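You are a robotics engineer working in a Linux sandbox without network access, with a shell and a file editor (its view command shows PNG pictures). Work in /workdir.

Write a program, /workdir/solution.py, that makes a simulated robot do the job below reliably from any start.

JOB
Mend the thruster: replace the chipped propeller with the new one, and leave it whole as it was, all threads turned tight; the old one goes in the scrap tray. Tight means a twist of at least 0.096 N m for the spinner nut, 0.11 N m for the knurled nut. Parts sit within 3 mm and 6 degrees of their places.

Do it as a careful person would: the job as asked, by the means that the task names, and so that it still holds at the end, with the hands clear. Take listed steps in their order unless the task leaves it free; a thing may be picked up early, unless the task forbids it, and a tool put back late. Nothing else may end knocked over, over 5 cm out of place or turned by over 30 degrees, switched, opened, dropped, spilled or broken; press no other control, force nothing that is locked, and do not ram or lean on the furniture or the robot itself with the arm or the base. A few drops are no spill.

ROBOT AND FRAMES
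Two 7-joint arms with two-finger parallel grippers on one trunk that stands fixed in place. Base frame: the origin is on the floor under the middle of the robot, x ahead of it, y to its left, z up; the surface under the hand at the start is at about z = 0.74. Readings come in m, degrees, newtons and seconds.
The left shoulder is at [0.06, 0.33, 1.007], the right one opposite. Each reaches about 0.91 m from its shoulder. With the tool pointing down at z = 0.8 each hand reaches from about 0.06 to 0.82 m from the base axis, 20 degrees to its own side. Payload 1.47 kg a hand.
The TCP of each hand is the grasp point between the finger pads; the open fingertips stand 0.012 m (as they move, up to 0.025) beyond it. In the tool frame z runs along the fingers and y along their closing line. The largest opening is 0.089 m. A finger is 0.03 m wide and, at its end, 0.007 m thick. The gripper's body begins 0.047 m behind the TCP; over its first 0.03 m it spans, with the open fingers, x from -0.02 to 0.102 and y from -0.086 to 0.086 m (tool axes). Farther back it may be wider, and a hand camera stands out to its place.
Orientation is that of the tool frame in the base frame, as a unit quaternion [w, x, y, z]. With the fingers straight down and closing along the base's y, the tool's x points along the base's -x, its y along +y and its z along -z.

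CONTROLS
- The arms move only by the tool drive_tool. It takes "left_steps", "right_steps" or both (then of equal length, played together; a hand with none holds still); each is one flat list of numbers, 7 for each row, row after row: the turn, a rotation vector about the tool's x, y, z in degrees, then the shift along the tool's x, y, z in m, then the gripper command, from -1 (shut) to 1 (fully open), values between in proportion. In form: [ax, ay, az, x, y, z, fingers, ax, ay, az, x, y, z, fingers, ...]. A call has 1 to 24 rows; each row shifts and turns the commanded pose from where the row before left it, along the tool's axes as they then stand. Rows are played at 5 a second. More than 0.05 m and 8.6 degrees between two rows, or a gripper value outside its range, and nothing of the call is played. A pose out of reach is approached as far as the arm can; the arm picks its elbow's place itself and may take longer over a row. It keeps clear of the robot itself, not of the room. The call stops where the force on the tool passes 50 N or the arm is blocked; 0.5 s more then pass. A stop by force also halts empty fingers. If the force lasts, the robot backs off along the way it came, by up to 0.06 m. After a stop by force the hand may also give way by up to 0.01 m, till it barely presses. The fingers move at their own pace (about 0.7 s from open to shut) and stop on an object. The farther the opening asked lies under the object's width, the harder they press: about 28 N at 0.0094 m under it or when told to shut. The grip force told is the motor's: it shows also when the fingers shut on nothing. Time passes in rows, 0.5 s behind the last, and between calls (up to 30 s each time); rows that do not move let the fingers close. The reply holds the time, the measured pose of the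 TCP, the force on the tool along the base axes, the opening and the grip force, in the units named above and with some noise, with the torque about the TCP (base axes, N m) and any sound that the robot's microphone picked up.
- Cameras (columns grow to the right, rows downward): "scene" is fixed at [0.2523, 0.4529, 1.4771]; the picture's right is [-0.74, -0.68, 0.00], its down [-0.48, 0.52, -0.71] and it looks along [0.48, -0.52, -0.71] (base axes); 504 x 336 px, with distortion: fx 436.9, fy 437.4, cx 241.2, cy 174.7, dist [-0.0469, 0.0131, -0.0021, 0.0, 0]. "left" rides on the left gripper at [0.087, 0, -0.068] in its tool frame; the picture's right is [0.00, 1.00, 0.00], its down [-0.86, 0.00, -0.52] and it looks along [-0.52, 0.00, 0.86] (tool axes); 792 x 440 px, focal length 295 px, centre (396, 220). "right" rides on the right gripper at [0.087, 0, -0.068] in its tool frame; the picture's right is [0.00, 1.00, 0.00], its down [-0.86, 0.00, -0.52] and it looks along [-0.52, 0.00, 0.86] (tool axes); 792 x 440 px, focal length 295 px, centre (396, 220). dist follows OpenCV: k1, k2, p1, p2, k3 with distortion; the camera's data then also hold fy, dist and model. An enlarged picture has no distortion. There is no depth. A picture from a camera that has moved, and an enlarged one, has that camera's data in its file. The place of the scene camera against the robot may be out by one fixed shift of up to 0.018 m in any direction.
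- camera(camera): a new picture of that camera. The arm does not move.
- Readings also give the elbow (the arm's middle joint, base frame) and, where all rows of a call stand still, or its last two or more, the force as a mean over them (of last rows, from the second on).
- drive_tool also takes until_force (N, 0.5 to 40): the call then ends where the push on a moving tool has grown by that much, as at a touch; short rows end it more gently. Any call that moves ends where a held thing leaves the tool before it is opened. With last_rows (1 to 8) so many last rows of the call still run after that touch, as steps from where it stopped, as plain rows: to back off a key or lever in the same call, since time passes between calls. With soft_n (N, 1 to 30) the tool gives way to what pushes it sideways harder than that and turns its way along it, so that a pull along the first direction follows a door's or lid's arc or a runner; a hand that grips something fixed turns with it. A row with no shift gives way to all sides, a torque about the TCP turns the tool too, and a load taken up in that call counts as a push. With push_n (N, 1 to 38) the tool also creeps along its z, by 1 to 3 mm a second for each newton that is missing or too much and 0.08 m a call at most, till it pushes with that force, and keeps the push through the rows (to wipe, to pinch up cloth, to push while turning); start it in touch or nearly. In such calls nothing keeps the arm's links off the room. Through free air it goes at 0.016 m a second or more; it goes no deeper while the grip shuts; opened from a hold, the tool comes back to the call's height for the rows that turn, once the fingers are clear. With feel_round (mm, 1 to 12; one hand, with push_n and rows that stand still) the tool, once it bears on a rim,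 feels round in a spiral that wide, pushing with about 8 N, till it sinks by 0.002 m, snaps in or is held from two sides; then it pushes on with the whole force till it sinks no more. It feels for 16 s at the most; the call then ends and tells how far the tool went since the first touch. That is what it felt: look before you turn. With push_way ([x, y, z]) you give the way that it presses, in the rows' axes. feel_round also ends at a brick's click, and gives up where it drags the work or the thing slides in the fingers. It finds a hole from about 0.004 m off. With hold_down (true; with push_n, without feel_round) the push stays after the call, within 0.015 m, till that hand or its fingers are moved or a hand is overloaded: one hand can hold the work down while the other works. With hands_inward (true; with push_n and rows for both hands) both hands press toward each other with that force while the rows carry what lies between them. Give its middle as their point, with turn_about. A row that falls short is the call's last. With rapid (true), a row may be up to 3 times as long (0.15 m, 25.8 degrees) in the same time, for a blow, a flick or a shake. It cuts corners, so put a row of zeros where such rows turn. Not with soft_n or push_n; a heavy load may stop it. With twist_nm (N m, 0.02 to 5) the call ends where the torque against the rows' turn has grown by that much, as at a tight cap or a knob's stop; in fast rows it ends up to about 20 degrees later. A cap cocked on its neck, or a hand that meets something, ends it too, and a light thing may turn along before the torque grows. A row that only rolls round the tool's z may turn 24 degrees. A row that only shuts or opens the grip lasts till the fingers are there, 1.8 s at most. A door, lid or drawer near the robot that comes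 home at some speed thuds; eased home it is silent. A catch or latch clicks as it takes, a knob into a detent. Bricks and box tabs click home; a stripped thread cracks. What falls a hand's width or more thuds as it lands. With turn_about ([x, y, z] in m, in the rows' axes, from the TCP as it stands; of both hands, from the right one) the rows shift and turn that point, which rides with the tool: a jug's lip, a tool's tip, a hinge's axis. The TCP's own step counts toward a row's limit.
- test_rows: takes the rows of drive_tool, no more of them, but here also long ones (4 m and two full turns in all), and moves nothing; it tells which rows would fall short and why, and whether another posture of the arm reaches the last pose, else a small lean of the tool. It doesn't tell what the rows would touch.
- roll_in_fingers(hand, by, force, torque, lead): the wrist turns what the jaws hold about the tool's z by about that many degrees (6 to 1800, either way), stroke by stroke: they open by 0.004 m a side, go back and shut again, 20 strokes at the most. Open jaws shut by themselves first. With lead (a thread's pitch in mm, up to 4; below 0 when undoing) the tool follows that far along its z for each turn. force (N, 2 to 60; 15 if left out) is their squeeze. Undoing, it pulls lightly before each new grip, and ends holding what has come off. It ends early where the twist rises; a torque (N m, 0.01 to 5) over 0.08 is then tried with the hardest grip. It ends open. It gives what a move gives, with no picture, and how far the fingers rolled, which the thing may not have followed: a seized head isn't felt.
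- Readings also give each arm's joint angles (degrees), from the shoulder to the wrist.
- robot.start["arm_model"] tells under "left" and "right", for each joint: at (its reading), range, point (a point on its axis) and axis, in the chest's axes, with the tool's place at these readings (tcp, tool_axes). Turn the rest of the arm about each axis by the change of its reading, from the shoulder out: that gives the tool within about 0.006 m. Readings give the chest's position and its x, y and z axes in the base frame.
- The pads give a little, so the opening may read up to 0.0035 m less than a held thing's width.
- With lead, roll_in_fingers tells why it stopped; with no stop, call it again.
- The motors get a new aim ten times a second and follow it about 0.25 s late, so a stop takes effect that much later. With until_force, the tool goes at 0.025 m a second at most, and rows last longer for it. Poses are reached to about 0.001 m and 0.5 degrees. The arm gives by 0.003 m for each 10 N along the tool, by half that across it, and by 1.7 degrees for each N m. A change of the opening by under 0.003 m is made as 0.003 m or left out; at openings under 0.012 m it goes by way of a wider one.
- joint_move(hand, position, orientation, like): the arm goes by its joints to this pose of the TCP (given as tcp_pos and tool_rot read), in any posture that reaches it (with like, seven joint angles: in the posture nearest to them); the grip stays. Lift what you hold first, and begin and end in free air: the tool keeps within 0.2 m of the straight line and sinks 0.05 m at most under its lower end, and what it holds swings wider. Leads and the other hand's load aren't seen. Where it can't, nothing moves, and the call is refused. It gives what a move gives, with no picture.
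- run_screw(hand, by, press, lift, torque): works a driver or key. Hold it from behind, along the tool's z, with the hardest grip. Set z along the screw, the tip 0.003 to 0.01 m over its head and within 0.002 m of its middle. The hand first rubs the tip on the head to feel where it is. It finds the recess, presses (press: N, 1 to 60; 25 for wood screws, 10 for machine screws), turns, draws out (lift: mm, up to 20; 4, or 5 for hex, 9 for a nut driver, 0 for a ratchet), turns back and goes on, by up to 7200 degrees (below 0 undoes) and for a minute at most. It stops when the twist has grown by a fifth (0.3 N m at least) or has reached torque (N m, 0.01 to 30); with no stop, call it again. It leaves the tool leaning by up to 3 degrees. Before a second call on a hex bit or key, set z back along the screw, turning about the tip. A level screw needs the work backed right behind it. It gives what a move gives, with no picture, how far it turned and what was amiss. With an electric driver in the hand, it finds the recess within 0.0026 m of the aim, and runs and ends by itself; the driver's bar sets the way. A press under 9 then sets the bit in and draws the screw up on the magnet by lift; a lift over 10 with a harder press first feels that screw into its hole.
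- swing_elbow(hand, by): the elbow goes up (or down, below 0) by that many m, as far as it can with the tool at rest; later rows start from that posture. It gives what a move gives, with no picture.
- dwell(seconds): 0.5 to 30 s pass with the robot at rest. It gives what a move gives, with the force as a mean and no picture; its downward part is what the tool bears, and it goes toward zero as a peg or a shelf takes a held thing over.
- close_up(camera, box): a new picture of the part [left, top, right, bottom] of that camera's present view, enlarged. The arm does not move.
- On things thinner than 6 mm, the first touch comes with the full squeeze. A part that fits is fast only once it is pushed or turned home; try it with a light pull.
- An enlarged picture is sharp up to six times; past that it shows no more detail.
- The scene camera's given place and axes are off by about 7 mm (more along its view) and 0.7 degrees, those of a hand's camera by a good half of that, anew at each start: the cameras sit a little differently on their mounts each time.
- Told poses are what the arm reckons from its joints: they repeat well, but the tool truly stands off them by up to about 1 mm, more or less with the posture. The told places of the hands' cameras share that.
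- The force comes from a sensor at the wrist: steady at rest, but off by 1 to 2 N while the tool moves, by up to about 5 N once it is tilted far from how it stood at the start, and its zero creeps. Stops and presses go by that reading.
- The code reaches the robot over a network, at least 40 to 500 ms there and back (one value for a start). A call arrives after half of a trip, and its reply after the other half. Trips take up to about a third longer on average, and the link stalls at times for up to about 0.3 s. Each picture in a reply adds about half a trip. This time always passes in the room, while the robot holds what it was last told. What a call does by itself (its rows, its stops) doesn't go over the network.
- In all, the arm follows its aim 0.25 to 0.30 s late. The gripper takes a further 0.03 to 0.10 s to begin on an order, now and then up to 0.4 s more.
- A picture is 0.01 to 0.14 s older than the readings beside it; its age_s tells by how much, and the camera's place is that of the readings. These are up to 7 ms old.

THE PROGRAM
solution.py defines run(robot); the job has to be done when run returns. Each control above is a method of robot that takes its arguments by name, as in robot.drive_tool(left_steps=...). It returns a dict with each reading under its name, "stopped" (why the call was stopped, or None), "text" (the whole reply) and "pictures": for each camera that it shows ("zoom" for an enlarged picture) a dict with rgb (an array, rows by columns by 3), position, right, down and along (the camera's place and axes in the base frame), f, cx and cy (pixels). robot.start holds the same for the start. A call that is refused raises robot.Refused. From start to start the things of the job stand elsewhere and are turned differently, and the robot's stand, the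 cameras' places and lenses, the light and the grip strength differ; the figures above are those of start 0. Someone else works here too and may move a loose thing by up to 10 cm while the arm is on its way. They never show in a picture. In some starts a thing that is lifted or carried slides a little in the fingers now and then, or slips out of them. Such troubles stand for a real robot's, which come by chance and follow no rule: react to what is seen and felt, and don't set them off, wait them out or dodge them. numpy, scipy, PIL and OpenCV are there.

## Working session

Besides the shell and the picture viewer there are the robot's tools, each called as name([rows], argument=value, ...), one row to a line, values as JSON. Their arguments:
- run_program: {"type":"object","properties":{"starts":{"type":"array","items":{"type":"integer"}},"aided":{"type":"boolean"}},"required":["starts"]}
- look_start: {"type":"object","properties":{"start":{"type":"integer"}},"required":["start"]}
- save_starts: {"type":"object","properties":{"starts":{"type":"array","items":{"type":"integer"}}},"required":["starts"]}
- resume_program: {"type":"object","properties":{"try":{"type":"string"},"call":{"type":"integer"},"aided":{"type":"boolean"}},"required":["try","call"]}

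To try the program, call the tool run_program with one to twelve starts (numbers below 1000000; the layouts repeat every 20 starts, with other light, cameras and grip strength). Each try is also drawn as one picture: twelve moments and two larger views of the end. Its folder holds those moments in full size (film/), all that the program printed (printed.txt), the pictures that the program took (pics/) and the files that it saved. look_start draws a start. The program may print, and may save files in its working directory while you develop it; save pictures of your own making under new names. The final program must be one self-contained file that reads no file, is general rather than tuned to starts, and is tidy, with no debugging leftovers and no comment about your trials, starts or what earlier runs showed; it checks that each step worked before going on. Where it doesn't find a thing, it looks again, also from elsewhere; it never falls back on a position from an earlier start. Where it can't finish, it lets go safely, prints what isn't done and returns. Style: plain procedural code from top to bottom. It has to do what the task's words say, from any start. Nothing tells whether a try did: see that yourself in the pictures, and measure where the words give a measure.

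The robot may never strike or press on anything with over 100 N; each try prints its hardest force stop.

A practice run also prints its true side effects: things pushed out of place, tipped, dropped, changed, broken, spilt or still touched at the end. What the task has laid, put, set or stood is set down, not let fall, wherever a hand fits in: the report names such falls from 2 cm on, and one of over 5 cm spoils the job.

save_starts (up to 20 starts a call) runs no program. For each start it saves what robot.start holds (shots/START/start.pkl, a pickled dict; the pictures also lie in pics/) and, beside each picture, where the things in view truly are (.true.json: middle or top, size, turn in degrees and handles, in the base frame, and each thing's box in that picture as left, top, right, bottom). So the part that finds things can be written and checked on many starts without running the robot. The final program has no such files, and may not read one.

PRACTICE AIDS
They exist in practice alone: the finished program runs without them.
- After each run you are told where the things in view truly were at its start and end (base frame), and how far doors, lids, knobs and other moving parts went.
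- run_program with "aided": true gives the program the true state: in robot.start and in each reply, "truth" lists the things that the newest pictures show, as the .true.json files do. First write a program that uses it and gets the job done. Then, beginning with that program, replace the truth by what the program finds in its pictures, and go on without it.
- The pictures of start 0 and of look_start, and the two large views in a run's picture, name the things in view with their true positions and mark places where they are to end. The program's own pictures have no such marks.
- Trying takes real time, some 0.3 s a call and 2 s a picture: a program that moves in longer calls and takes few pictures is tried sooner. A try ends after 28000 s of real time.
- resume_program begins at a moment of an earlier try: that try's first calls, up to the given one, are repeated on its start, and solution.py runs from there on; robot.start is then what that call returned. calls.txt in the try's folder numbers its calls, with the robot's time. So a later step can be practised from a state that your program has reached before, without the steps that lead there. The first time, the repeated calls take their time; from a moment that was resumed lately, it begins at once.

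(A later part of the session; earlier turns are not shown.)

```bash
cd /workdir && cat src/c_camera.py src/d_thruster.py src/e_parts.py
```

```text
# ---------------------------------------------------------------- pictures

def camera_pose(tool, mount):
    """Place and axes (right, down, along) of a hand's camera; mount is its error."""
    place, axes = tool
    return (place + axes @ (CAMERA_PLACE + mount[:3]),
            axes @ CAMERA_AXES @ Rotation.from_rotvec(mount[3:]).as_matrix())


def project(view, points):
    q = (np.asarray(points) - view.eye) @ view.axes
    return view.centre + view.f * q[..., :2] / np.maximum(q[..., 2:], 1e-3)


def take_picture(hand, point=None, radius=0.03):
    """The hand camera's whole view, or a close-up of a ball round a point."""
    settle(hand)
    tool = tool_pose(hand)
    eye, axes = camera_pose(tool, S.mount[hand])
    if point is None:
        picture = S.robot.camera(camera=hand)["pictures"][hand]
    else:
        q = (point - eye) @ axes
        half = np.clip(FOCAL * radius / q[2], 40, 220) * np.array([1.8, 1.0])
        middle = np.clip(PICTURE / 2 + FOCAL * q[:2] / q[2], half, PICTURE - half)
        box = [int(round(v)) for v in (*(middle - half), *(middle + half))]
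        picture = S.robot.close_up(camera=hand, box=box)["pictures"]["zoom"]
    return SimpleNamespace(rgb=np.asarray(picture["rgb"], np.float32), f=picture["f"],
                           centre=np.array([picture["cx"], picture["cy"]]), eye=eye, axes=axes,
                           tool=tool, opening=opening_of(hand))


def look_round(hand, xy, height, target_height=None, radius=None):
    """Three pictures from over a place, with the camera on three sides of it."""
    spot = within_reach(hand, xy)
    middle = middle_yaw(hand, spot)
    first = 1 if S.aim[hand].yaw > middle else -1
    views = []
    for wrist in (115 * first, 0, -115 * first):
        go_over(hand, spot, height, middle + wrist, FULL_OPENING)
        views.append(take_picture(hand, radius and at(xy, target_height), radius))
    return views


def behind_fingers(view, points, margin=0.001):
    """Which points the hand's own fingers hide from its camera."""
    place, axes = view.tool
    eye = (view.eye - place) @ axes
    ray = (points - place) @ axes - eye
    ray[np.abs(ray) < 1e-9] = 1e-9
    gap, tip = view.opening / 2 - margin, tip_length(view.opening) + margin
    hidden = np.zeros(ray.shape[:-1], bool)
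    for side in (-1, 1):
        for outer, end in ((0.011, tip), (0.018, tip - 0.010), (0.06, tip - 0.036)):
            a = (np.array([-0.0155 - margin, side * gap, -0.06]) - eye) / ray
            b = (np.array([0.0155 + margin, side * (gap + outer + margin), end]) - eye) / ray
            enter, leave = np.minimum(a, b).max(-1), np.maximum(a, b).min(-1)
            hidden |= (enter < leave) & (enter < 1) & (leave > 0)
    return hidden


def in_sight(view, points, margin=0.001):
    pixels = project(view, points)
    inside = ((pixels > 2) & (pixels < np.array(view.rgb.shape[1::-1]) - 3)).all(-1)
    return inside & ~behind_fingers(view, points, margin)


def level_grid(xy, half, step, height):
    """A square of points on a level plane; rows run along x, columns along y."""
    run = np.arange(-round(half / step), round(half / step) + 1) * step
    x, y = np.meshgrid(xy[0] + run, xy[1] + run, indexing="ij")
    return np.dstack([x, y, np.full_like(x, S.table + height)])


def pixels_per_metre(view, point):
    return view.f / ((point - view.eye) @ view.axes[:, 2])


def sample(view, grid):
    """The picture's colours at a grid of points."""
    pixels = project(view, grid).astype(np.float32)
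    return cv2.remap(view.rgb, pixels[..., 0], pixels[..., 1], cv2.INTER_LINEAR,
                     borderMode=cv2.BORDER_REPLICATE)


def ring_mean(image, inner, outer):
    """The mean over a ring round each pixel; the radii are in pixels."""
    size = int(outer) + 1
    distance = np.hypot(*np.mgrid[-size:size + 1, -size:size + 1])
    kernel = ((distance >= inner) & (distance <= outer)).astype(np.float32)
    return cv2.filter2D(np.asarray(image, np.float32), -1, kernel / kernel.sum())


def peaks(score, apart, count, least):
    """Indices of the highest local maxima."""
    score, found = score.copy(), []
    while len(found) < count and score.max() > least:
        i, j = np.unravel_index(score.argmax(), score.shape)
        found.append((i, j))
        cv2.circle(score, (int(j), int(i)), int(apart), float(least), -1)
    return found


def colour_masks(rgb):
    """Where the colours of the things of the job are."""
    r, g, b = np.moveaxis(np.asarray(rgb, np.float32) + 4, -1, 0)
    usual = np.median(rgb[::4, ::4].max(-1))
    yellow = (g > 0.58 * r) & (g < 1.05 * r) & (b < 0.7 * g)
    plain = np.minimum(np.minimum(r, g), b) > 0.62 * np.maximum(np.maximum(r, g), b)
    return dict(orange=(g < 0.72 * r) & (g > 0.42 * r) & (b < 0.6 * g) & (r > 60),
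                red=(g < 0.5 * r) & (b < 0.5 * r) & (b > 0.6 * g) & (r > 60),
                brass=yellow & (r > 0.75 * usual), olive=yellow & (r < 0.75 * usual),
                plain=plain, dark=plain & (g < 0.95 * usual))


# ---------------------------------------------------------------- the thruster

def thruster_candidates(view):
    """Places and yaws where an orange ring has a dark nut on either side."""
    step = 0.002
    rim = level_grid(view.tool[0][:2] + [0.08, 0], 0.36, step, 0.087)
    tops = rim + [0, 0, NUT_TOP - 0.087 - 0.004]
    orange = colour_masks(sample(view, rim))["orange"] & in_sight(view, rim)
    ring = ring_mean(orange, 0.0245 / step, 0.028 / step) - ring_mean(orange, 0.045 / step, 0.055 / step)
    rgb = sample(view, tops)
    dark = colour_masks(rgb)["plain"] & (rgb.mean(-1) < 0.62 * np.median(view.rgb)) & in_sight(view, tops)
    nut = ring_mean(dark, 0, 0.009 / step)
    found = []
    for i, j in peaks(ring, 0.03 / step, 8, 0.3):
        yaws = np.arange(-90, 90, 3)
        di, dj = np.array([-np.sin(np.radians(yaws)), np.cos(np.radians(yaws))]) * STUD_SPACING / step
        both = np.minimum(ndimage.map_coordinates(nut, [i + di, j + dj], order=1),
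                          ndimage.map_coordinates(nut, [i - di, j - dj], order=1))
        yaw = np.degrees(np.angle((both ** 4 * np.exp(2j * np.radians(yaws))).sum())) / 2
        if both.max() > 0.4:
            found.append((ring[i, j] * both.max(), rim[i, j, :2], yaw))
    return [(xy, yaw) for _, xy, yaw in sorted(found, key=lambda item: -item[0])]


def nut_hole(view, guess, within):
    """The pixel at the middle of the hole in a knurled nut's top, or None."""
    step = 0.0002
    grid = level_grid(guess, within + 0.008, step, NUT_TOP)
    shade = cv2.GaussianBlur(np.log(sample(view, grid).mean(-1) + 8), (0, 0), 0.8)
    face = ring_mean(shade, 0.003 / step, 0.007 / step)
    spread = np.sqrt(np.maximum(ring_mean(shade ** 2, 0.003 / step, 0.007 / step) - face ** 2, 0))
    score = face - ring_mean(shade, 0.001 / step, 0.002 / step) - 4 * spread
    score[np.linalg.norm(grid[..., :2] - guess[:2], axis=-1) > within] = 0
    score[ring_mean(in_sight(view, grid), 0, 0.005 / step) < 0.99] = 0
    found = peaks(score, 1, 1, 0.15)
    if not found:
        return None
    middle = np.array(found[0], float)
    angles, radii = np.linspace(0, 2 * np.pi, 48, endpoint=False), np.arange(6, 17, 0.25)
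    ways = np.array([np.cos(angles), np.sin(angles)])
    for _ in range(2):
        spokes = ndimage.map_coordinates(shade, middle[:, None, None] + ways[..., None] * radii, order=1)
        weight = np.maximum(np.gradient(spokes, axis=1), 0) ** 3 + 1e-12
        edge = (weight * radii).sum(1) / weight.sum(1)
        middle += least_squares(lambda c: c[:2] @ ways + c[2] - edge, [0, 0, 11],
                                loss="cauchy", f_scale=0.4).x[:2]
    return project(view, grid[0, 0] + [*middle * step, 0])


def stud_places(xy, yaw):
    across = turn("z", yaw)[:2, 1] * STUD_SPACING
    return np.array([xy - across, xy + across])


def fit_mount(sightings, xy, yaw):
    """The camera's mount error and the thruster's place that explain the sightings."""
    def misses(x):
        out = []
        for view, stud, pixel in sightings:
            view.eye, view.axes = camera_pose(view.tool, x[:6])
            hole = at(stud_places(x[6:8], np.degrees(x[8]))[stud], NUT_TOP)
            out.extend((project(view, hole) - pixel) / view.f * ((hole - view.eye) @ view.axes[:, 2]))
        return np.array([*np.array(out) / 0.0002, *x[:3] / 0.005, *x[3:6] / 0.006])

    x = np.array([0, 0, 0, 0, 0, 0, *xy, np.radians(yaw)])
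    x = least_squares(misses, x, x_scale=0.001).x
    x = least_squares(misses, x, x_scale=0.001, loss="soft_l1", f_scale=2).x
    return x[:6], x[6:8], np.degrees(x[8]), np.percentile(np.abs(misses(x)[:-6]), 80) * 0.0002


def calibrate(hand, xy, yaw):
    """Look at the nuts from all round: that tells how the camera sits on the hand
    and where the thruster stands as this arm reckons it."""
    sightings, miss = [], 1.0
    S.mount[hand] = np.zeros(6)
    for wrist, across, height in ((-135, 0, 0.24), (-135, -1, 0.16), (-135, 1, 0.16), (-45, 0, 0.17),
                                  (40, 0.6, 0.16), (40, -0.6, 0.16), (130, 0, 0.17), (130, 0, 0.24)):
        spot = xy + turn("z", yaw)[:2, 1] * STUD_SPACING * across
        if not reaches(hand, spot):
            spot = xy
        go_over(hand, spot, height, middle_yaw(hand, xy) + SIDE[hand] * wrist, FULL_OPENING)
        view = take_picture(hand, at(xy, NUT_TOP), 0.058)
        for stud, guess in enumerate(stud_places(xy, yaw)):
            pixel = nut_hole(view, guess, 0.025 if len(sightings) < 8 else 0.012)
            if pixel is not None:
                sightings.append((view, stud, pixel))
        if len(sightings) < 2:
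            return False
        S.mount[hand], xy, yaw, miss = fit_mount(sightings, xy, yaw)
    if len(sightings) < 10 or miss > 0.0007:
        return False
    S.shaft[hand], S.studs[hand], S.yaw[hand] = xy, stud_places(xy, yaw), yaw
    return True


# ---------------------------------------------------------------- the parts and their edges

def part_shape(profile, rings, lines=(), bore=0.0, period=None):
    """A turned part, from measures in mm. profile: (radius, height) up its side; rings: the
    round edges (radius, height, offset); lines: the straight ones, repeated every period."""
    points, tangents = [], []
    for radius, height, offset in rings:
        angle = np.linspace(0, 2 * np.pi, int(np.clip(4 * radius, 16, 64)), endpoint=False)
        cos, sin = np.cos(angle), np.sin(angle)
        points.extend(np.c_[radius * cos, offset + radius * sin, height + 0 * angle])
        tangents.extend(np.c_[-sin, cos, 0 * angle])
    for line in lines:
        for angle in range(0, 360, period):
            corners = np.array(line) @ turn("z", angle).T
            for a, b in zip(corners, corners[1:]):
                length = np.linalg.norm(b - a)
                count = int(np.ceil(length / 2.5))
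                points.extend(a + (b - a) * (k + 0.5) / count for k in range(count))
                tangents.extend([(b - a) / length] * count)
    profile = np.array(profile) / 1000
    return SimpleNamespace(profile=profile, points=np.array(points) / 1000, tangents=np.array(tangents),
                           bore=bore / 1000, period=period, radius=profile[:, 0].max(),
                           height=profile[-1, 1], reach=np.linalg.norm(np.array(points)[:, :2], axis=1).max() / 1000)


def list_parts():
    """width: between the pads; grip: the TCP over the underside; seat: the underside on the thruster;
    rests: the ways it can lie (tilt, turn about its own axis); turned: how far it is screwed on."""
    def part(name, shape, colour, rests, width, grip, seat, stud=None, pitch=None):
        return SimpleNamespace(name=name, shape=shape, colour=colour, rests=rests, width=width, grip=grip,
                               seat=seat, stud=stud, pitch=pitch, turned=2400 if pitch else 0, pose=None, seen=False)

    knurled = part_shape([(9.1, 0), (9.1, 4.9), (11.2, 5), (11.2, 18.3), (10.5, 19)],
                         [(9.1, 0, 0), (11.1, 5.2, 0), (11.2, 18.3, 0), (2.3, 19, 0)])
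    spinner = part_shape([(10.2, 0), (10.2, 13.3), (7.1, 18.2), (2.6, 23.2), (0, 24)], [(10.2, 0, 0), (10.2, 12.9, 0)])
    ear = [(-7.9, 28, 37), (-7.9, 53.8, 37), (7.9, 53.8, 37), (7.9, 28, 37)]
    nozzle = part_shape([(28.8, 0), (28.8, 37)],
                        [(28.8, 0, 0), (28.8, 36.6, 0), (25.9, 37, 0), (2.8, 37, 46), (2.8, 37, -46)], [ear], 25.5, 180)
    blade = [(6.7, 3.3, 11.3), (17, 6.4, 13.4), (20.1, 4, 11.8), (21.3, 1.5, 10), (21.2, -2.2, 7.5),
             (19.3, -6.2, 4.8), (13.8, -7, 4.2), (6.7, -3.3, 6.7)]
    propeller = part_shape([(7.4, 0), (7.4, 25.4), (6.7, 26)], [(7.4, 0.3, 0), (7.4, 25.4, 0), (3.3, 25, 0)],
                           [blade], 4.5, 90)
    on_blades = [(0, 0), (180, 0), (122, 36), (134, 81), (68, 54), (34, 63)]
    return [
        *(part("knurled nut", knurled, "dark", [(0, 0), (180, 0), (90, 0)], 0.022, 0.0285, 0.087, stud, 0.0008)
          for stud in (0, 1)),
        part("nozzle", nozzle, "orange", [(0, 0), (180, 0), (90, 0), (90, 24), (90, -24)], 0.058, 0.04, 0.05),
        part("spinner nut", spinner, "plain", [(0, 0), (90, 0)], 0.020, 0.0265, 0.082, pitch=0.001),
        part("chipped propeller", propeller, "olive", on_blades, 0.0148, 0.04, 0.056),
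        part("new propeller", propeller, "brass", on_blades, 0.0148, 0.04, 0.056)]


def depth_of(shape, axes):
    """How far a part that is turned like this reaches below its middle."""
    return max(-((shape.points - [0, 0, shape.height / 2]) @ axes[2]).min(), shape.height / 2 * abs(axes[2, 2]))


def outline(shape, pose, view):
    """Points on the edges that the camera sees of a part, and the edges' normals in the picture."""
    middle, axes = pose
    centre = np.array([0, 0, shape.height / 2])
    eye = (view.eye - middle) @ axes + centre
    height = np.arange(0.00075, shape.height, 0.0015)
    radius, above = (np.interp(z, *shape.profile.T[::-1]) for z in (height, height + 1e-5))
    slope = (above - radius) / 1e-5
    cos = (radius + slope * (eye[2] - height)) / np.hypot(*eye[:2])
    points, tangents, rim = [shape.points], [shape.tangents], np.abs(cos) < 0.98
    for side in (-1, 1):
        angle = np.arctan2(eye[1], eye[0]) + side * np.arccos(cos[rim])
        out = np.c_[np.cos(angle), np.sin(angle)]
        points.append(np.c_[out * radius[rim, None], height[rim]])
        tangents.append(np.c_[out * slope[rim, None], np.ones(rim.sum())])
    points, tangents = np.concatenate(points), np.concatenate(tangents)
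    ray = (eye - points) / np.linalg.norm(eye - points, axis=1, keepdims=True)
    path = points + ray * np.arange(0.0005, 0.07, 0.001)[:, None, None]
    off_axis = np.hypot(path[..., 0], path[..., 1])
    solid = np.interp(path[..., 2], *shape.profile.T[::-1], left=0, right=0) - 0.0002
    hidden = ((off_axis < solid) & (off_axis > shape.bore + 0.0002)).any(0)
    points, tangents = (points[~hidden] - centre) @ axes.T + middle, tangents[~hidden] @ axes.T
    along = project(view, points + 1e-4 * tangents) - project(view, points)
    normals = along[:, 1] - 1j * along[:, 0]
    seen = in_sight(view, points)
    return points[seen], (normals / np.maximum(np.abs(normals), 1e-12))[seen]


def gradients(view, blur):
    """The picture's relative contrast across and down, as one complex number for each colour."""
    shade = cv2.GaussianBlur(np.log(view.rgb + 10), (0, 0), blur)
    return (cv2.Sobel(shade, -1, 1, 0) + 1j * cv2.Sobel(shade, -1, 0, 1)) * (blur / 8)


def edge_misses(view, slopes, points, normals, within):
    """How far from each point, along its normal, the picture has an edge, and how clear that is."""
    scale = pixels_per_metre(view, points.mean(0))
    run = np.linspace(-within, within, 41)
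    spots = (project(view, points) @ [1, 1j])[:, None] + normals[:, None] * run * scale
    x, y = spots.real.astype(np.float32), spots.imag.astype(np.float32)
    real, imaginary = (cv2.remap(part, x, y, cv2.INTER_CUBIC) for part in slopes)
    turned = (real + 1j * imaginary) * normals.conj()[:, None, None]
    across, along = (turned.real ** 2).sum(-1), (turned.imag ** 2).sum(-1)
    clear = np.maximum(across - 3 * along, 0) / (across + 0.015 ** 2)
    clear[:, 1:-1] *= (across[:, 1:-1] > across[:, :-2]) & (across[:, 1:-1] >= across[:, 2:])
    clear[:, [0, -1]] = 0
    best = (clear * across ** 0.15 * np.exp(-(run / within) ** 2)).argmax(1)
    return run[best], clear[np.arange(len(best)), best]


def fit_pose(shape, pose, views, frame, play):
    """Move a part's pose till its edges lie on those in the pictures. play: how far it may
    shift (m) along the frame's axes and turn (degrees) about them.
    Returns the pose and the share of its edges that is there."""
    slopes = []
    for view in views:
        slope = gradients(view, max(1.0, 0.00018 * pixels_per_metre(view, pose[0])))
        slopes.append((slope.real.copy(), slope.imag.copy()))
    play = np.array([*play[:3], *np.radians(play[3:])])
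    (middle, axes), moved = pose, np.zeros(6)
    for within in (0.003, 0.003, 0.002, 0.002, 0.0013, 0.0013, 0.0009, 0.0009, 0.0006, 0.0006):
        rows, misses, clear = [], [], []
        for view, slope in zip(views, slopes):
            points, normals = outline(shape, (middle, axes), view)
            if len(points) < 15:
                return pose, 0.0
            miss, weight = edge_misses(view, slope, points, normals, within)
            q = (points - view.eye) @ view.axes
            push = np.c_[normals.real, normals.imag, -(normals.real * q[:, 0] + normals.imag * q[:, 1]) / q[:, 2]]
            push = push @ view.axes.T
            rows.extend(np.c_[push @ frame, np.cross(points - middle, push) @ frame] * play)
            misses.extend(miss)
            clear.extend(weight)
        rows, misses, clear, step = np.array(rows), np.array(misses), np.array(clear), np.zeros(6)
        for _ in range(4):
            weight = clear / ((within / 3) ** 2 + (misses - rows @ step) ** 2) / 2
            step = np.linalg.solve(rows.T * weight @ rows + np.eye(6), rows.T * weight @ misses - moved)
        moved += step
        middle = middle + frame @ (step * play)[:3]
        axes = Rotation.from_rotvec(frame @ (step * play)[3:]).as_matrix() @ axes
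    return (middle, axes), np.mean(clear * np.exp(-(misses / 0.0005) ** 2))


def edge_field(part, view, point, step):
    """For each pixel, how clearly an edge of the part's colour runs there (the length of a
    complex number) and which way (half its angle)."""
    scale = pixels_per_metre(view, point)
    slope = gradients(view, max(0.8, step / 4 * scale))
    coloured = ring_mean(colour_masks(view.rgb)[part.colour], 0, max(1.5, 0.001 * scale)) > 0.15
    field = coloured * (slope ** 2).sum(-1) / ((np.abs(slope) ** 2).sum(-1) + 0.02 ** 2)
    field = cv2.GaussianBlur(np.dstack([field.real, field.imag]), (0, 0), step / 2 * scale)
    return np.pad(field[..., 0] + 1j * field[..., 1], ((0, 1), (0, 1)))


def edge_match(shape, pose, view, field, shifts):
    """How well a part's edges suit a picture, for each shift of its pose."""
    points, normals = outline(shape, pose, view)
    if len(points) < 15:
        return np.zeros(len(shifts))
    some = np.linspace(0, len(points) - 1, 80).astype(int)
    q = ((points[some] - view.eye) @ view.axes).astype(np.float32) + (shifts @ view.axes).astype(np.float32)[:, None]
    x, y = (np.clip(view.f * q[..., k] / q[..., 2] + view.centre[k] + 0.5, -1, field.shape[1 - k] - 1).astype(int)
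            for k in (0, 1))
    return (field[y, x] @ normals[some].conj() ** 2).real / len(some)


def best_matches(shape, poses, shifts, views, fields):
    """For each pose, its best score and the pose at the shift that gives it."""
    found = []
    for middle, axes in poses:
        score = sum(edge_match(shape, (middle, axes), view, field, shifts) for view, field in zip(views, fields))
        found.append((score.max() / len(views), (middle + shifts[score.argmax()], axes)))
    return sorted(found, key=lambda item: -item[0])


def shift_grid(xs, ys, zs):
    return np.stack(np.meshgrid(xs, ys, zs), -1).reshape(-1, 3)


def resting_poses(part, xy):
    poses = []
    for tilt, own_turn in part.rests:
        yaws = range(0, 360, 15) if tilt % 180 else range(0, part.shape.period or 1, 6)
        for yaw in yaws:
            axes = turn("z", yaw) @ turn("y", tilt) @ turn("z", own_turn)
            poses.append((at(xy, depth_of(part.shape, axes)), axes))
    return poses
```

```bash
cd /workdir && cat src/f_table.py src/g_finding.py; cat dev/tail_common.py dev/sum.sh dev/lib.py dev/ed.py
```

```text
# ---------------------------------------------------------------- the table and the tray

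def map_grid(height=0.0):
    return level_grid(S.centre, MAP_HALF, MAP_STEP, height)


def map_cell(points):
    """Row and column on the map."""
    return (np.asarray(points)[..., :2] - S.centre + MAP_HALF) / MAP_STEP


def bare_table(view):
    """Where a picture shows nothing but the table's own plain surface."""
    grid = map_grid()
    shade = np.log(sample(view, grid) + 10)
    smooth = cv2.GaussianBlur(shade, (0, 0), 0.7)
    even = np.linalg.norm(np.gradient(smooth, axis=(0, 1)), axis=0).max(-1) < 0.045
    patches, count = ndimage.label(even & in_sight(view, grid, 0.004))
    close = np.bincount(patches[apart(grid, S.centre) < 0.2], minlength=count + 1)[1:]
    bare = np.zeros(patches.shape, bool)
    if count:
        own = np.median(shade[patches == close.argmax() + 1], axis=0)
        for patch in np.flatnonzero(np.bincount(patches.ravel())[1:] * MAP_STEP ** 2 > 0.004) + 1:
            unlike = np.median(shade[patches == patch], axis=0) - own
            if abs(unlike.mean()) < 0.17 and np.ptp(unlike) < 0.1:
                bare |= patches == patch
    return bare


def tray_in(views):
    """The tray's middle and yaw, or None."""
    grid = map_grid(TRAY_RIM - 0.006)
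    red, seen = np.zeros((2, *grid.shape[:2]))
    for view in views:
        sight = in_sight(view, grid)
        red, seen = red + (colour_masks(sample(view, grid))["red"] & sight), seen + sight
    solid = ring_mean(ring_mean(red > 0.6 * seen, 0, 0.02 / MAP_STEP) > 0.9, 0, 0.02 / MAP_STEP) > 0.01
    found = []
    for contour in cv2.findContours(solid.astype(np.uint8), cv2.RETR_EXTERNAL, cv2.CHAIN_APPROX_NONE)[0]:
        middle, size, yaw = cv2.minAreaRect(np.ascontiguousarray(contour[:, 0, ::-1]))
        if 0.075 < min(size) * MAP_STEP and max(size) * MAP_STEP < 0.135:
            xy = grid[0, 0, :2] + np.array(middle) * MAP_STEP
            found.append((xy, yaw if size[0] < size[1] else yaw + 90))
    return min(found, key=lambda item: apart(item[0], S.centre), default=None)


def survey(hand, xy=None):
    """Note where the table is free, and where the tray stands."""
    views = look_round(hand, S.centre if xy is None else xy, 0.33)
    free = np.any([bare_table(view) for view in views], axis=0)
    S.free = ndimage.binary_closing(free, iterations=1)
    S.tray = tray_in(views)


def inside_box(points, xy, yaw, size, margin=0.0):
    return (np.abs((np.asarray(points)[..., :2] - xy) @ turn("z", yaw)[:2, :2]) < np.array(size) / 2 + margin).all(-1)


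def relief(without=None):
    """A map of how high things stand. What is not known is taken to rise steeply from its rim."""
    grid = map_grid()
    taken = ~S.free
    for part in S.parts:
        if part.pose is not None:
            taken &= apart(grid, part.pose[0]) > part.shape.reach + 0.008
    heights = taken * np.minimum(0.005 + 1.5 * MAP_STEP * ndimage.distance_transform_edt(taken), CLEAR + 0.04)
    heights[inside_box(grid, S.centre, S.heading, PLATE, 0.012)] = 0
    heights[inside_box(grid, S.centre, S.heading, PLATE)] = PLATE_TOP
    if S.tray:
        heights[inside_box(grid, *S.tray, TRAY, 0.003)] = TRAY_RIM
        heights[inside_box(grid, *S.tray, TRAY, -0.009)] = TRAY_FLOOR
    heights[inside_box(grid, S.centre, S.heading, (0.024, 2 * STUD_SPACING + 0.024))] = NUT_TOP
    heights[apart(grid, S.centre) < 0.03] = NUT_TOP
    for part in S.parts:
        if part is not without and part.seen:
            under = apart(grid, part.pose[0]) < part.shape.reach
            heights[under] = np.maximum(heights[under], part.pose[0][2] - S.table + part.shape.height / 2)
    return heights


def crowding(heights, place, axes, opening):
    """How much of the hand would be in or next to other things."""
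    tip, half = tip_length(opening), opening / 2
    layers = [(-0.015, 0.015, half, half + 0.008, tip), (-0.015, 0.015, half, half + 0.018, 0.005),
              (-0.02, 0.02, 0, min(half + 0.05, 0.086), -0.025), (-0.025, 0.025, 0, 0.086, -0.047),
              (0.03, 0.102, 0, 0.05, -0.047), (-0.05, 0.11, 0, 0.08, -0.09), (-0.06, 0.06, 0, 0.06, -0.16)]
    points = np.concatenate([shift_grid(np.linspace(x0, x1, 5), np.linspace(y0, y1, 5) * side, [z])
                             for x0, x1, y0, y1, z in layers for side in (-1, 1)]) @ axes.T + place
    under = ndimage.map_coordinates(heights, map_cell(points).T, order=1, mode="nearest")
    return np.maximum(under - (points[:, 2] - S.table), 0).sum()


def roomiest(hand, part, opening, choices):
    """Sort grips (place, yaw, lean) by the room that the hand has, then by ease."""
    run = np.hypot(*np.mgrid[-6:7, -6:7]) * MAP_STEP
    heights = ndimage.grey_dilation(relief(part), structure=-6 * np.maximum(run - MAP_STEP, 0))
    costs = []
    for place, yaw, lean in choices:
        strain = max(abs(yaw - middle_yaw(hand, place)) - WRIST_RANGE, 0)
        costs.append(crowding(heights, place, tool_axes(yaw, lean), opening)
                     + 0.02 * strain + 2e-5 * abs(yaw - S.aim[hand].yaw))
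    return [choices[k] for k in np.argsort(costs)]


def free_spot(hands, radius, without=None):
    """Where a thing of this radius can stand with room round it, near the thruster."""
    grid = map_grid()
    room = ndimage.distance_transform_edt(S.free & ~inside_box(grid, S.centre, S.heading, PLATE, 0.025)) * MAP_STEP
    for part in S.parts:
        if part is not without and part.pose is not None:
            room = np.minimum(room, apart(grid, part.pose[0]) - part.shape.reach)
    score = np.minimum(room - radius, 0.045) - 0.08 * apart(grid, S.centre) - 0.05 * (grid[..., 0] - S.centre[0])
    for hand in hands:
        score -= np.maximum(np.abs(apart(grid, SHOULDER[hand]) - 0.47) - 0.17, 0)
    best = np.unravel_index(score.argmax(), score.shape)
    if room[best] < radius + 0.005:
        raise Unfinished("there is no room on the table")
    return grid[best][:2]


def touch_table(hand):
    """Find the table's height with the fingertips."""
    spot = free_spot([hand], 0.03)
    grips = [(at(spot, 0.025), middle_yaw(hand, spot) + wrist, 0) for wrist in range(-120, 121, 30)]
    _, yaw, _ = roomiest(hand, None, 0.03, grips)[0]
    go_over(hand, spot, CLEAR, yaw, 0.03)
    move(hand, at(spot, 0.06), speed=0.025, until_force=3)
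    if not move(hand, at(spot, -0.01), speed=0.012, until_force=3):
        raise Unfinished("the table was not felt")
    settle(hand)
    S.table = tool_pose(hand)[0][2] - tip_length(0.03)
    rise(hand, CLEAR)


def find_thruster():
    """Find the thruster, the table's height and how both cameras sit."""
    for hand, spot in (("right", [0.44, -0.03]), ("left", [0.42, 0.15]), ("right", [0.42, -0.2]), ("left", [0.55, 0.05])):
        go_over(hand, spot, 0.34, easy_yaw(hand, spot), FULL_OPENING)
        for S.centre, S.heading in thruster_candidates(take_picture(hand))[:2]:
            hands = sorted(SIDE, key=lambda name: -apart(S.centre, SHOULDER[name]))
            if not reaches(hands[0], S.centre):
                continue
            survey(hands[0])
            touch_table(hands[0])
            if all(calibrate(name, S.centre, S.heading) or calibrate(name, S.centre, S.heading) for name in hands):
                S.centre, S.heading = S.shaft[hands[1]], S.yaw[hands[1]]
                survey(hands[1])
                return
    raise Unfinished("the thruster was not found")


def find_tray(hand):
    for shift in ([0, 0], [-0.08, -0.14], [-0.08, 0.14]):
        survey(hand, S.centre + shift)
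        if S.tray:
            return
    raise Unfinished("the scrap tray was not found")


# ---------------------------------------------------------------- finding loose parts

def seat_of(part, hand):
    """Where a part belongs on the thruster, as this arm reckons it."""
    xy = S.shaft[hand] if part.stud is None else S.studs[hand][part.stud]
    yaw = S.yaw[hand] + (45 if part.shape.period == 90 else 0)
    return at(xy, part.seat + part.shape.height / 2), turn("z", yaw)


def lookalikes(part):
    return [other for other in S.parts if other is not part and abs(other.shape.reach - part.shape.reach) < 0.005]


def is_another(part, pose):
    return any(other.seen and np.linalg.norm(other.pose[0] - pose[0]) < 0.012 for other in lookalikes(part))


def colour_share(part, pose, view):
    """How much of a part's picture has its colour."""
    points = outline(part.shape, pose, view)[0]
    area = np.zeros(view.rgb.shape[:2], np.uint8)
    if len(points) > 2:
        cv2.fillConvexPoly(area, cv2.convexHull(project(view, points).astype(np.int32)), 1)
    return (colour_masks(view.rgb)[part.colour] * area).sum() / (area.sum() + 1)


def likely_places(part, views, xy):
    """Where, within about 0.1 m of a place, the pictures seem to show a part."""
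    fields = [edge_field(part, view, at(xy, 0), 0.0025) for view in views]
    run = np.arange(-0.02, 0.02, 0.002)
    shifts, found = shift_grid(run, run, [0, PLATE_TOP]), []
    for tile in level_grid(xy, 0.08, 0.04, 0).reshape(-1, 3):
        grid = level_grid(tile, 0.03, 0.002, 0.012)
        busy = [np.abs(field[tuple(np.clip(project(view, grid)[..., ::-1], -1, np.array(field.shape) - 1).astype(int).T)])
                for view, field in zip(views, fields)]
        if np.median(np.mean(np.array(busy) > 0.2, axis=(1, 2))) > 0.02:
            found.append(best_matches(part.shape, resting_poses(part, tile), shifts, views, fields)[0])
    places = []
    for score, pose in sorted(found, key=lambda item: -item[0]):
        if score > 0.13 and not is_another(part, pose) and all(apart(pose[0], place) > 0.02 for place in places):
            places.append(pose[0])
    return places


def examine(part, views, xy, floors):
    """How well a part near a place explains the pictures, and the pose in which it does so best."""
    fields = [edge_field(part, view, at(xy, floors[1]), 0.0015) for view in views]
    run = np.arange(-0.018, 0.0181, 0.0015)
    poses = [(middle + [0, 0, floors[0]], axes) for middle, axes in resting_poses(part, xy)]
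    matches = best_matches(part.shape, poses, shift_grid(run, run, np.array(floors) - floors[0]), views, fields)
    best, tried = (0, None), []
    for score, pose in matches:
        tilt = round(tilt_of(pose[1]))
        if tried.count(tilt) < 2 and score > max(0.1, 0.6 * matches[0][0]):
            tried.append(tilt)
            pose, _ = fit_pose(part.shape, pose, views, np.eye(3), [0.003, 0.003, 0.002, 6, 6, 10])
            shares = [fit_pose(part.shape, pose, [view], view.axes, [5e-4, 5e-4, 1e-4, 0.1, 0.1, 0.1])[1]
                      * min(1, colour_share(part, pose, view) / 0.3) for view in views]
            best = max(best, (np.average(sorted(shares), weights=[1, 3, 3]), pose), key=lambda item: item[0])
    return best


def inspect(part, hand, xy, floors=(0, TRAY_FLOOR, PLATE_TOP)):
    """Look closely for a part at a place, from three sides; note its pose if it is there."""
    height = floors[1] + part.shape.height / 2
    views = look_round(hand, xy, max(CLEAR, height + 0.07), height, part.shape.reach + 0.028)
    share, pose = examine(part, views, xy, floors)
    if share < 0.45 or is_another(part, pose):
        return False
    rivals = {other.colour: other for other in lookalikes(part) if other.colour != part.colour}
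    if any(examine(rival, views, pose[0], floors)[0] > share for rival in rivals.values()):
        return False
    part.pose, part.seen = pose, True
    return True


def find(part, goal):
    """Look for a part where it was last, then farther and farther round."""
    part.seen = False
    last = S.centre if part.pose is None else part.pose[0][:2]
    if part.pose is not None:
        hand = hand_for(last, goal)
        seat = seat_of(part, hand)[0]
        if apart(last, seat) < 0.02 and inspect(part, hand, seat[:2], part.seat + np.array([0, 0.003, 0.006])):
            return
        if inspect(part, hand, last):
            return
    around = shift_grid([-0.15, 0, 0.15], [-0.3, -0.15, 0, 0.15, 0.3], [0])[:, :2] + S.centre
    refuted = []
    for station in [last, *sorted(around, key=lambda xy: apart(xy, last))]:
        views = look_round(hand_for(station, station), station, 0.25, 0.01, 0.115)
        for place in likely_places(part, views, station)[:3]:
            if sum(apart(place, other) < 0.012 for other in refuted) < 2:
                if inspect(part, hand_for(place, goal), place[:2]):
                    return
                refuted.append(place)
    raise Unfinished(f"the {part.name} was not found")


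def look_in_hand():
    """See how the held part sits between the fingers."""
    held = S.held
    shape = held.part.shape
    view = take_picture(held.hand, pose_in_hand(held)[0], shape.reach + 0.012)
    middle, axes = pose_in_hand(held)
    tool_place, tool = view.tool
    run = np.arange(-0.012, 0.0121, 0.001)
    poses = [(middle, tool @ turn("y", pitch) @ held.axes) for pitch in (0, -8, 8, -16, 16, -28, 28)]
    matches = best_matches(shape, poses, shift_grid(run, [0], run) @ tool.T, [view],
                           [edge_field(held.part, view, middle, 0.001)])
    fits = [fit_pose(shape, pose, [view], tool, [0.003, 0.0005, 0.003, 0.3, 3, 5])
            for pose in [(middle, axes)] + [pose for _, pose in matches[:3]]]
    (middle, axes), share = max(fits, key=lambda fit: fit[1] + 0.03 * (fit is fits[0]))
    if share > 0.4:
        held.middle, held.axes = (middle - tool_place) @ tool, tool.T @ axes
    return share > 0.4


# ================================================================ dev only
import pickle, time, sys, traceback
np.set_printoptions(suppress=True, precision=1, linewidth=250)
LOG = []
DEV = SimpleNamespace(truth=[], tag='', log=open('log.txt', 'w'), t=0, depth=0)
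def dlog(*a): print(*a, file=DEV.log, flush=True)
class Proxy:
    def __init__(self, robot): self.r = robot; self.start = robot.start; self.Refused = robot.Refused; self.n = 0
    def __getattr__(self, name):
        def f(**k):
            self.n += 1
            r = getattr(self.r, name)(**k)
            if name in ('camera', 'close_up'): DEV.truth = r.get('truth') or []
            elif name not in ('dwell', 'test_rows'):
                h = k.get('hand') or ('left' if 'left_steps' in k else 'right')
                w, x, y, z = r[h + '_tool_rot']; A = Rotation.from_quat([x, y, z, w]).as_matrix()
                extra = ' | '.join(l for l in r['text'].split('\n') if not l.startswith(('left_', 'right_', 'chest', 'time_s', 'right joints', 'left joints')))
                dlog('      #%d %6.1f %s %s n%d' % (self.n, r['time_s'], name[:5], h[0], len(k.get(h + '_steps', [])) // 7), np.round(np.array(r[h + '_tcp_pos']) * 1000, 1), 'y%.1f l%.1f r%.1f' % (np.degrees(np.arctan2(-A[0, 1], A[1, 1])), np.degrees(np.arctan2(A[2, 0], -A[2, 2])), np.degrees(A[2, 1])),
                     'F', r[h + '_ft_force'], 'Mz', r[h + '_moment'][2], 'w', r[h + '_gripper_width'], r[h + '_gripper_force'], 'q', np.round(r[h + '_joint angles']).astype(int), extra[:150].replace('stopped in row', 'STOP').replace('the force on the tool changed by as much as asked', 'touch'))
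            if 'time_s' in r: DEV.t = r['time_s']
            return r
        return f
_take = take_picture
def take_picture(hand, point=None, radius=0.03):
    v = _take(hand, point, radius)
    d = {k: x for k, x in vars(v).items()}
    fr = sys._getframe(1)
    if fr.f_code.co_name == 'look_round': fr = fr.f_back
    part = fr.f_locals.get('part') or (S.held.part if S.held else None)
    d.update(rgb=cv2.imencode('.png', v.rgb.astype(np.uint8))[1], truth=DEV.truth, hand=hand, tag=DEV.tag, caller=fr.f_code.co_name, t=DEV.t, point=point, table=S.table, mount=S.mount[hand], shaft=dict(S.shaft), n=len(LOG),
             part=part and [p is part for p in S.parts].index(True), floors=fr.f_locals.get('floors'), centre_xy=getattr(S, 'centre', None), heading=getattr(S, 'heading', None), held=S.held and (S.held.middle, S.held.axes))
    LOG.append(0)
    with open('views.pkl', 'ab') as f: pickle.dump(d, f)
    dlog('      pic', d['n'], d['caller'])
    return v
def truth_of(part, near):
    word = {'nozzle': 'nozzle'}.get(part.name, part.name)
    T = [t for t in DEV.truth if word in t['name'] and 'centre' in t and 'goal' not in t['name']]
    return min(T, key=lambda t: np.linalg.norm(np.array(t['centre']) - near), default=None)
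def versus(part, pose):
    t = truth_of(part, pose[0])
    s = 'at %s tilt %.1f yaw %.1f' % (pose[0] * 1000, tilt_of(pose[1]), yaw_of(pose[1]))
    return s + (' | err %s true tilt %s yaw %s' % ((pose[0] - t['centre']) * 1000, t['tilt'], t['yaw']) if t else ' | no truth')
def brief(x):
    if isinstance(x, SimpleNamespace): return getattr(x, 'name', 'ns')
    if isinstance(x, np.ndarray): return str(x * 1000) if x.ndim == 1 else 'M'
    if isinstance(x, (list, tuple)): return '[' + ','.join(brief(y) for y in x[:4]) + ']'
    if isinstance(x, float): return '%.4g' % x
    return str(x)
def traced(name):
    f = globals()[name]
    def g(*a, **k):
        pad = '  ' * DEV.depth; dlog('>%s%s(%s) t=%.0f' % (pad, name, ', '.join(map(brief, a)), DEV.t)); DEV.depth += 1; t0 = time.process_time()
        try: r = f(*a, **k)
        except Exception as e:
            dlog('<%s%s RAISED %r' % (pad, name, e)); raise
        finally: DEV.depth -= 1
        more = ''
        if name == 'examine': more = ' share %.2f ' % r[0] + (versus(a[0], r[1]) + ' col %.2f' % np.median([colour_share(a[0], r[1], v) for v in a[1]]) if r[1] else '')
        if name == 'inspect' and not r: more = ' TRUE %s' % (truth_of(a[0], at(a[2], 0)),)
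        if name == 'screw_down': more = ' turned %s' % [round(p.turned) for p in S.parts]
        if name == 'look_in_hand': more = ' share %.2f mid %s lean %.1f ' % (DEV.best, S.held.middle * 1000, upright_lean(S.held)) + versus(S.held.part, pose_in_hand(S.held))
        if name == 'calibrate' and r: more = ' mount %s shaft %s yaw %.2f' % (S.mount[a[0]] * 1000, S.shaft[a[0]] * 1000, S.yaw[a[0]])
        if name == 'touch_table': more = ' %.4f' % S.table
        if name == 'survey': more = ' tray %s' % brief(S.tray); cv2.imwrite('free%d.png' % len(LOG), S.free.astype(np.uint8) * 255)
        if name in ('set_down', 'put_on') and S.held: more = ' height %.1f' % (height_of_held() * 1000)
        dlog('<%s%s -> %s%s cpu %.1f' % (pad, name, '' if name == 'examine' else brief(r), more, time.process_time() - t0))
        return r
    g.__name__ = name; globals()[name] = g
def _spy(frame, event, arg):
    if event == 'call' and frame.f_code.co_name in ('look_in_hand',):
        frame.f_trace_lines = False
        def done(fr, ev, arg):
            if ev == 'return': DEV.best = fr.f_locals.get('best', fr.f_locals.get('share'))
            return done
        return done
for _n in 'thruster_candidates calibrate survey touch_table likely_places examine inspect find look_in_hand grasp lift set_down park fetch put_on unscrew tighten screw_down take_off scrap is_seated fit let_go free_spot stand_up'.split():
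    if _n in globals(): traced(_n)
_run = run
def run(robot):
    sys.settrace(_spy)
    try: _run(Proxy(robot))
    except Exception: dlog(traceback.format_exc()); print(traceback.format_exc()[-600:])
    finally: sys.settrace(None)
#!/bin/sh
# sum.sh run_dir : key lines of the dev log
grep -E '^<' $1/log.txt | grep -E 'RAISED|calibrate|touch_table|examine|look_in_hand|tighten|screw_down|put_on|False|likely|stand_up|Traceback' | sed 's/ cpu .*//; s/np.float64//g; s/  */ /g' | cut -c1-${2:-170}
import sys,glob; sys.path.insert(0,'/workdir/dev')
from views import *
for f in sorted(glob.glob('/workdir/src/*.py')): exec(compile(open(f).read(),f,'exec'))
S.table=0.74
np.set_printoptions(suppress=True,precision=2,linewidth=200)
def overlay(shape,pose,v,sc=1,half=None):
    im=cv2.resize(np.clip(v.rgb*1.0,0,255).astype(np.uint8),None,fx=sc,fy=sc,interpolation=cv2.INTER_CUBIC)
    P,N=outline(shape,pose,v)
    for p in project(v,P): cv2.circle(im,tuple(int(round(x)) for x in ((p+0.5)*sc-0.5)*16),16,(0,255,255),-1,cv2.LINE_AA,4)
    if half:
        c=project(v,pose[0])*sc; r=half*pixels_per_metre(v,pose[0])*sc
        M=np.array([[1,0,r-c[0]],[0,1,r-c[1]]])*(200/r)
        im=cv2.warpAffine(im,M,(400,400),flags=cv2.INTER_LINEAR)
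    return im
def tr(v,word,near=None):
    T=[t for t in v.truth if word in t['name'] and 'centre' in t]
    if near is not None: T.sort(key=lambda t:np.linalg.norm(np.array(t['centre'])-near))
    return T[0] if T else None
def rep(f,a,b,n=1):
    p='/workdir/src/'+f if '/' not in f else '/workdir/'+f; s=open(p).read()
    assert s.count(a)>=1,(f,a)
    assert n==0 or s.count(a)==n,(f,a,s.count(a))
    open(p,'w').write(s.replace(a,b))
def redef(f,name,text):
    import re
    p='/workdir/src/'+f; s=open(p).read()
    m=re.search(r'^def '+name+r'\(.*?(?=^def |^# ----|\Z)',s,re.S|re.M); assert m,name
    t=text.strip('\n')
    tail=s[m.end():]
    s=s[:m.start()]+(t+'\n'+('\n\n' if tail else '') if t else '')+tail
    open(p,'w').write(s.rstrip('\n')+'\n')
```

```bash
cd /workdir; ls runs; ls runs/009_start0; tail -30 runs/009_start0/log.txt | cut -c1-250
```

```text
002_start0
003_start0
004_start0
005_start0
006_start1
006_start10
006_start4
007_start1
007_start10
007_start11
007_start13
007_start16
007_start2
007_start3
007_start5
007_start6
007_start7
007_start8
007_start9
008_start0
009_start0
009_start1
009_start11
009_start5
calls.txt
film
film.png
free23.png
free4.png
free51.png
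free55.png
log.txt
pics
printed.txt
solution.py
views.pkl
      #500  854.6 drive l n1 [535.1  29.9 849.4] y-76.9 l-0.3 r-0.4 F [0.8, -0.5, 0.0] Mz 0.0 w 0.0187 27.9 q [ 167  -38 -126  102  -35   59  158] 
      #501  858.1 drive l n12 [535.5  30.  848.8] y12.6 l0.2 r0.0 F [-0.7, 0.1, 2.6] Mz 0.0 w 0.0187 27.8 q [154 -68 -95  99 -68  82 -97] 
      #502  859.2 drive l n1 [534.7  29.8 848.7] y13.1 l0.3 r0.0 F [-0.3, -0.4, 0.0] Mz 0.01 w 0.0319 0.0 q [154 -68 -95  99 -68  82 -96] 
      #503  862.5 drive l n13 [535.3  30.7 848.5] y-77.4 l-0.1 r-0.1 F [-0.5, -0.1, -0.3] Mz 0.0 w 0.0319 0.2 q [ 166  -38 -125  102  -36   59  158] 
      #504  863.6 drive l n1 [535.   30.1 848.3] y-77.7 l-0.1 r-0.1 F [0.0, -0.4, 0.2] Mz 0.02 w 0.0187 28.4 q [ 166  -38 -125  102  -36   59  158] 
      #505  865.4 drive l n12 [535.4  29.9 848.4] y-175.5 l0.1 r-0.1 F [-0.5, -0.7, 0.5] Mz -0.16 w 0.0191 28.1 q [ 158  -50 -110  101  -52   68   68] STOP 6 (left hand): the torque grew by the amount asked; the commanded pose is now the measured one
>    tighten(spinner nut, left) t=865
      #506  866.5 drive l n1 [535.4  29.9 848.4] y-175.0 l0.1 r-0.1 F [-0.1, -0.4, 0.0] Mz -0.01 w 0.0319 0.0 q [ 158  -50 -110  101  -51   68   69] 
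      #507  868.0 drive l n4 [535.1  30.  848.3] y-122.3 l0.1 r-0.1 F [-0.1, -0.5, 0.0] Mz -0.01 w 0.0319 0.0 q [ 162  -44 -117  101  -44   63  118] 
      #508  869.1 drive l n1 [535.2  30.  848.4] y-122.5 l0.1 r0.1 F [0.7, -0.8, 0.1] Mz -0.02 w 0.0191 28.1 q [ 162  -44 -117  101  -44   63  118] 
      #509  870.0 drive l n1 [535.4  30.2 848.4] y-125.2 l0.1 r0.1 F [0.2, -0.5, 0.2] Mz 0.01 w 0.0191 28.0 q [ 162  -44 -117  101  -44   63  115] 
      #510  870.9 drive l n1 [535.1  29.8 848.4] y-128.3 l0.3 r-0.0 F [1.2, -0.3, 0.1] Mz 0.0 w 0.0191 28.2 q [ 161  -45 -116  101  -45   64  112] 
      #511  871.8 drive l n1 [535.1  29.8 848.4] y-131.2 l-0.3 r0.0 F [0.5, 0.1, 0.0] Mz 0.14 w 0.0187 27.6 q [ 161  -45 -116  101  -45   64  109] 
      #512  872.7 drive l n1 [535.   29.7 848.4] y-134.1 l-0.3 r0.0 F [0.1, -0.1, 0.0] Mz 0.17 w 0.0187 28.3 q [ 161  -46 -115  101  -46   64  107] 
      #513  873.5 drive l n1 [535.   29.7 848.4] y-137.3 l-0.2 r-0.1 F [-0.3, -0.3, 0.1] Mz 0.13 w 0.0187 28.3 q [ 161  -46 -115  101  -46   65  104] 
      #514  874.4 drive l n1 [535.2  29.9 848.4] y-140.1 l-0.1 r-0.0 F [-0.3, -0.4, 0.1] Mz 0.27 w 0.0191 27.6 q [ 160  -46 -114  101  -47   65  101] 
      #515  875.3 drive l n1 [535.3  29.9 848.4] y-143.2 l-0.1 r-0.1 F [0.1, -0.4, 0.2] Mz 0.29 w 0.0191 28.0 q [ 160  -47 -114  101  -47   65   98] 
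<    tighten -> 0.27 cpu 0.0
      #516  876.4 drive l n1 [535.2  29.9 848.4] y-143.6 l-0.1 r-0.0 F [-0.1, -0.5, 0.1] Mz 0.01 w 0.0319 0.0 q [ 160  -47 -114  101  -47   65   98] 
      #517  877.7 drive l n3 [534.2  29.8 889.8] y-143.6 l-0.1 r-0.0 F [-0.4, -0.5, 0.0] Mz 0.01 w 0.0319 0.1 q [ 159  -44 -110   99  -44   70   96] 
<  screw_down -> True turned [0, 0, 0, 2198, 0, 0] cpu 0.2
>  is_seated(spinner nut) t=878
>    inspect(spinner nut, left, [534.9  29.8], [82. 85. 88.]) t=878
<    inspect RAISED Refused('row 1 steps farther than a row can; nothing moved')
<  is_seated RAISED Refused('row 1 steps farther than a row can; nothing moved')
<fit RAISED Refused('row 1 steps farther than a row can; nothing moved')
>let_go() t=878
      #519  879.2 drive l n3 [534.1  30.  989.3] y-143.5 l-0.1 r0.2 F [0.1, -0.3, 0.0] Mz 0.0 w 0.0889 0.0 q [ 158  -38 -105   90  -38   81   92] 
      #520  884.5 drive l n23 [ 330.5  400.6 1069.4] y59.2 l0.2 r-0.3 F [-0.1, -0.2, 0.2] Mz 0.0 w 0.0889 0.0 q [ 94 -89 -35 126 -50 130 -65] 
<let_go -> None cpu 0.0
```

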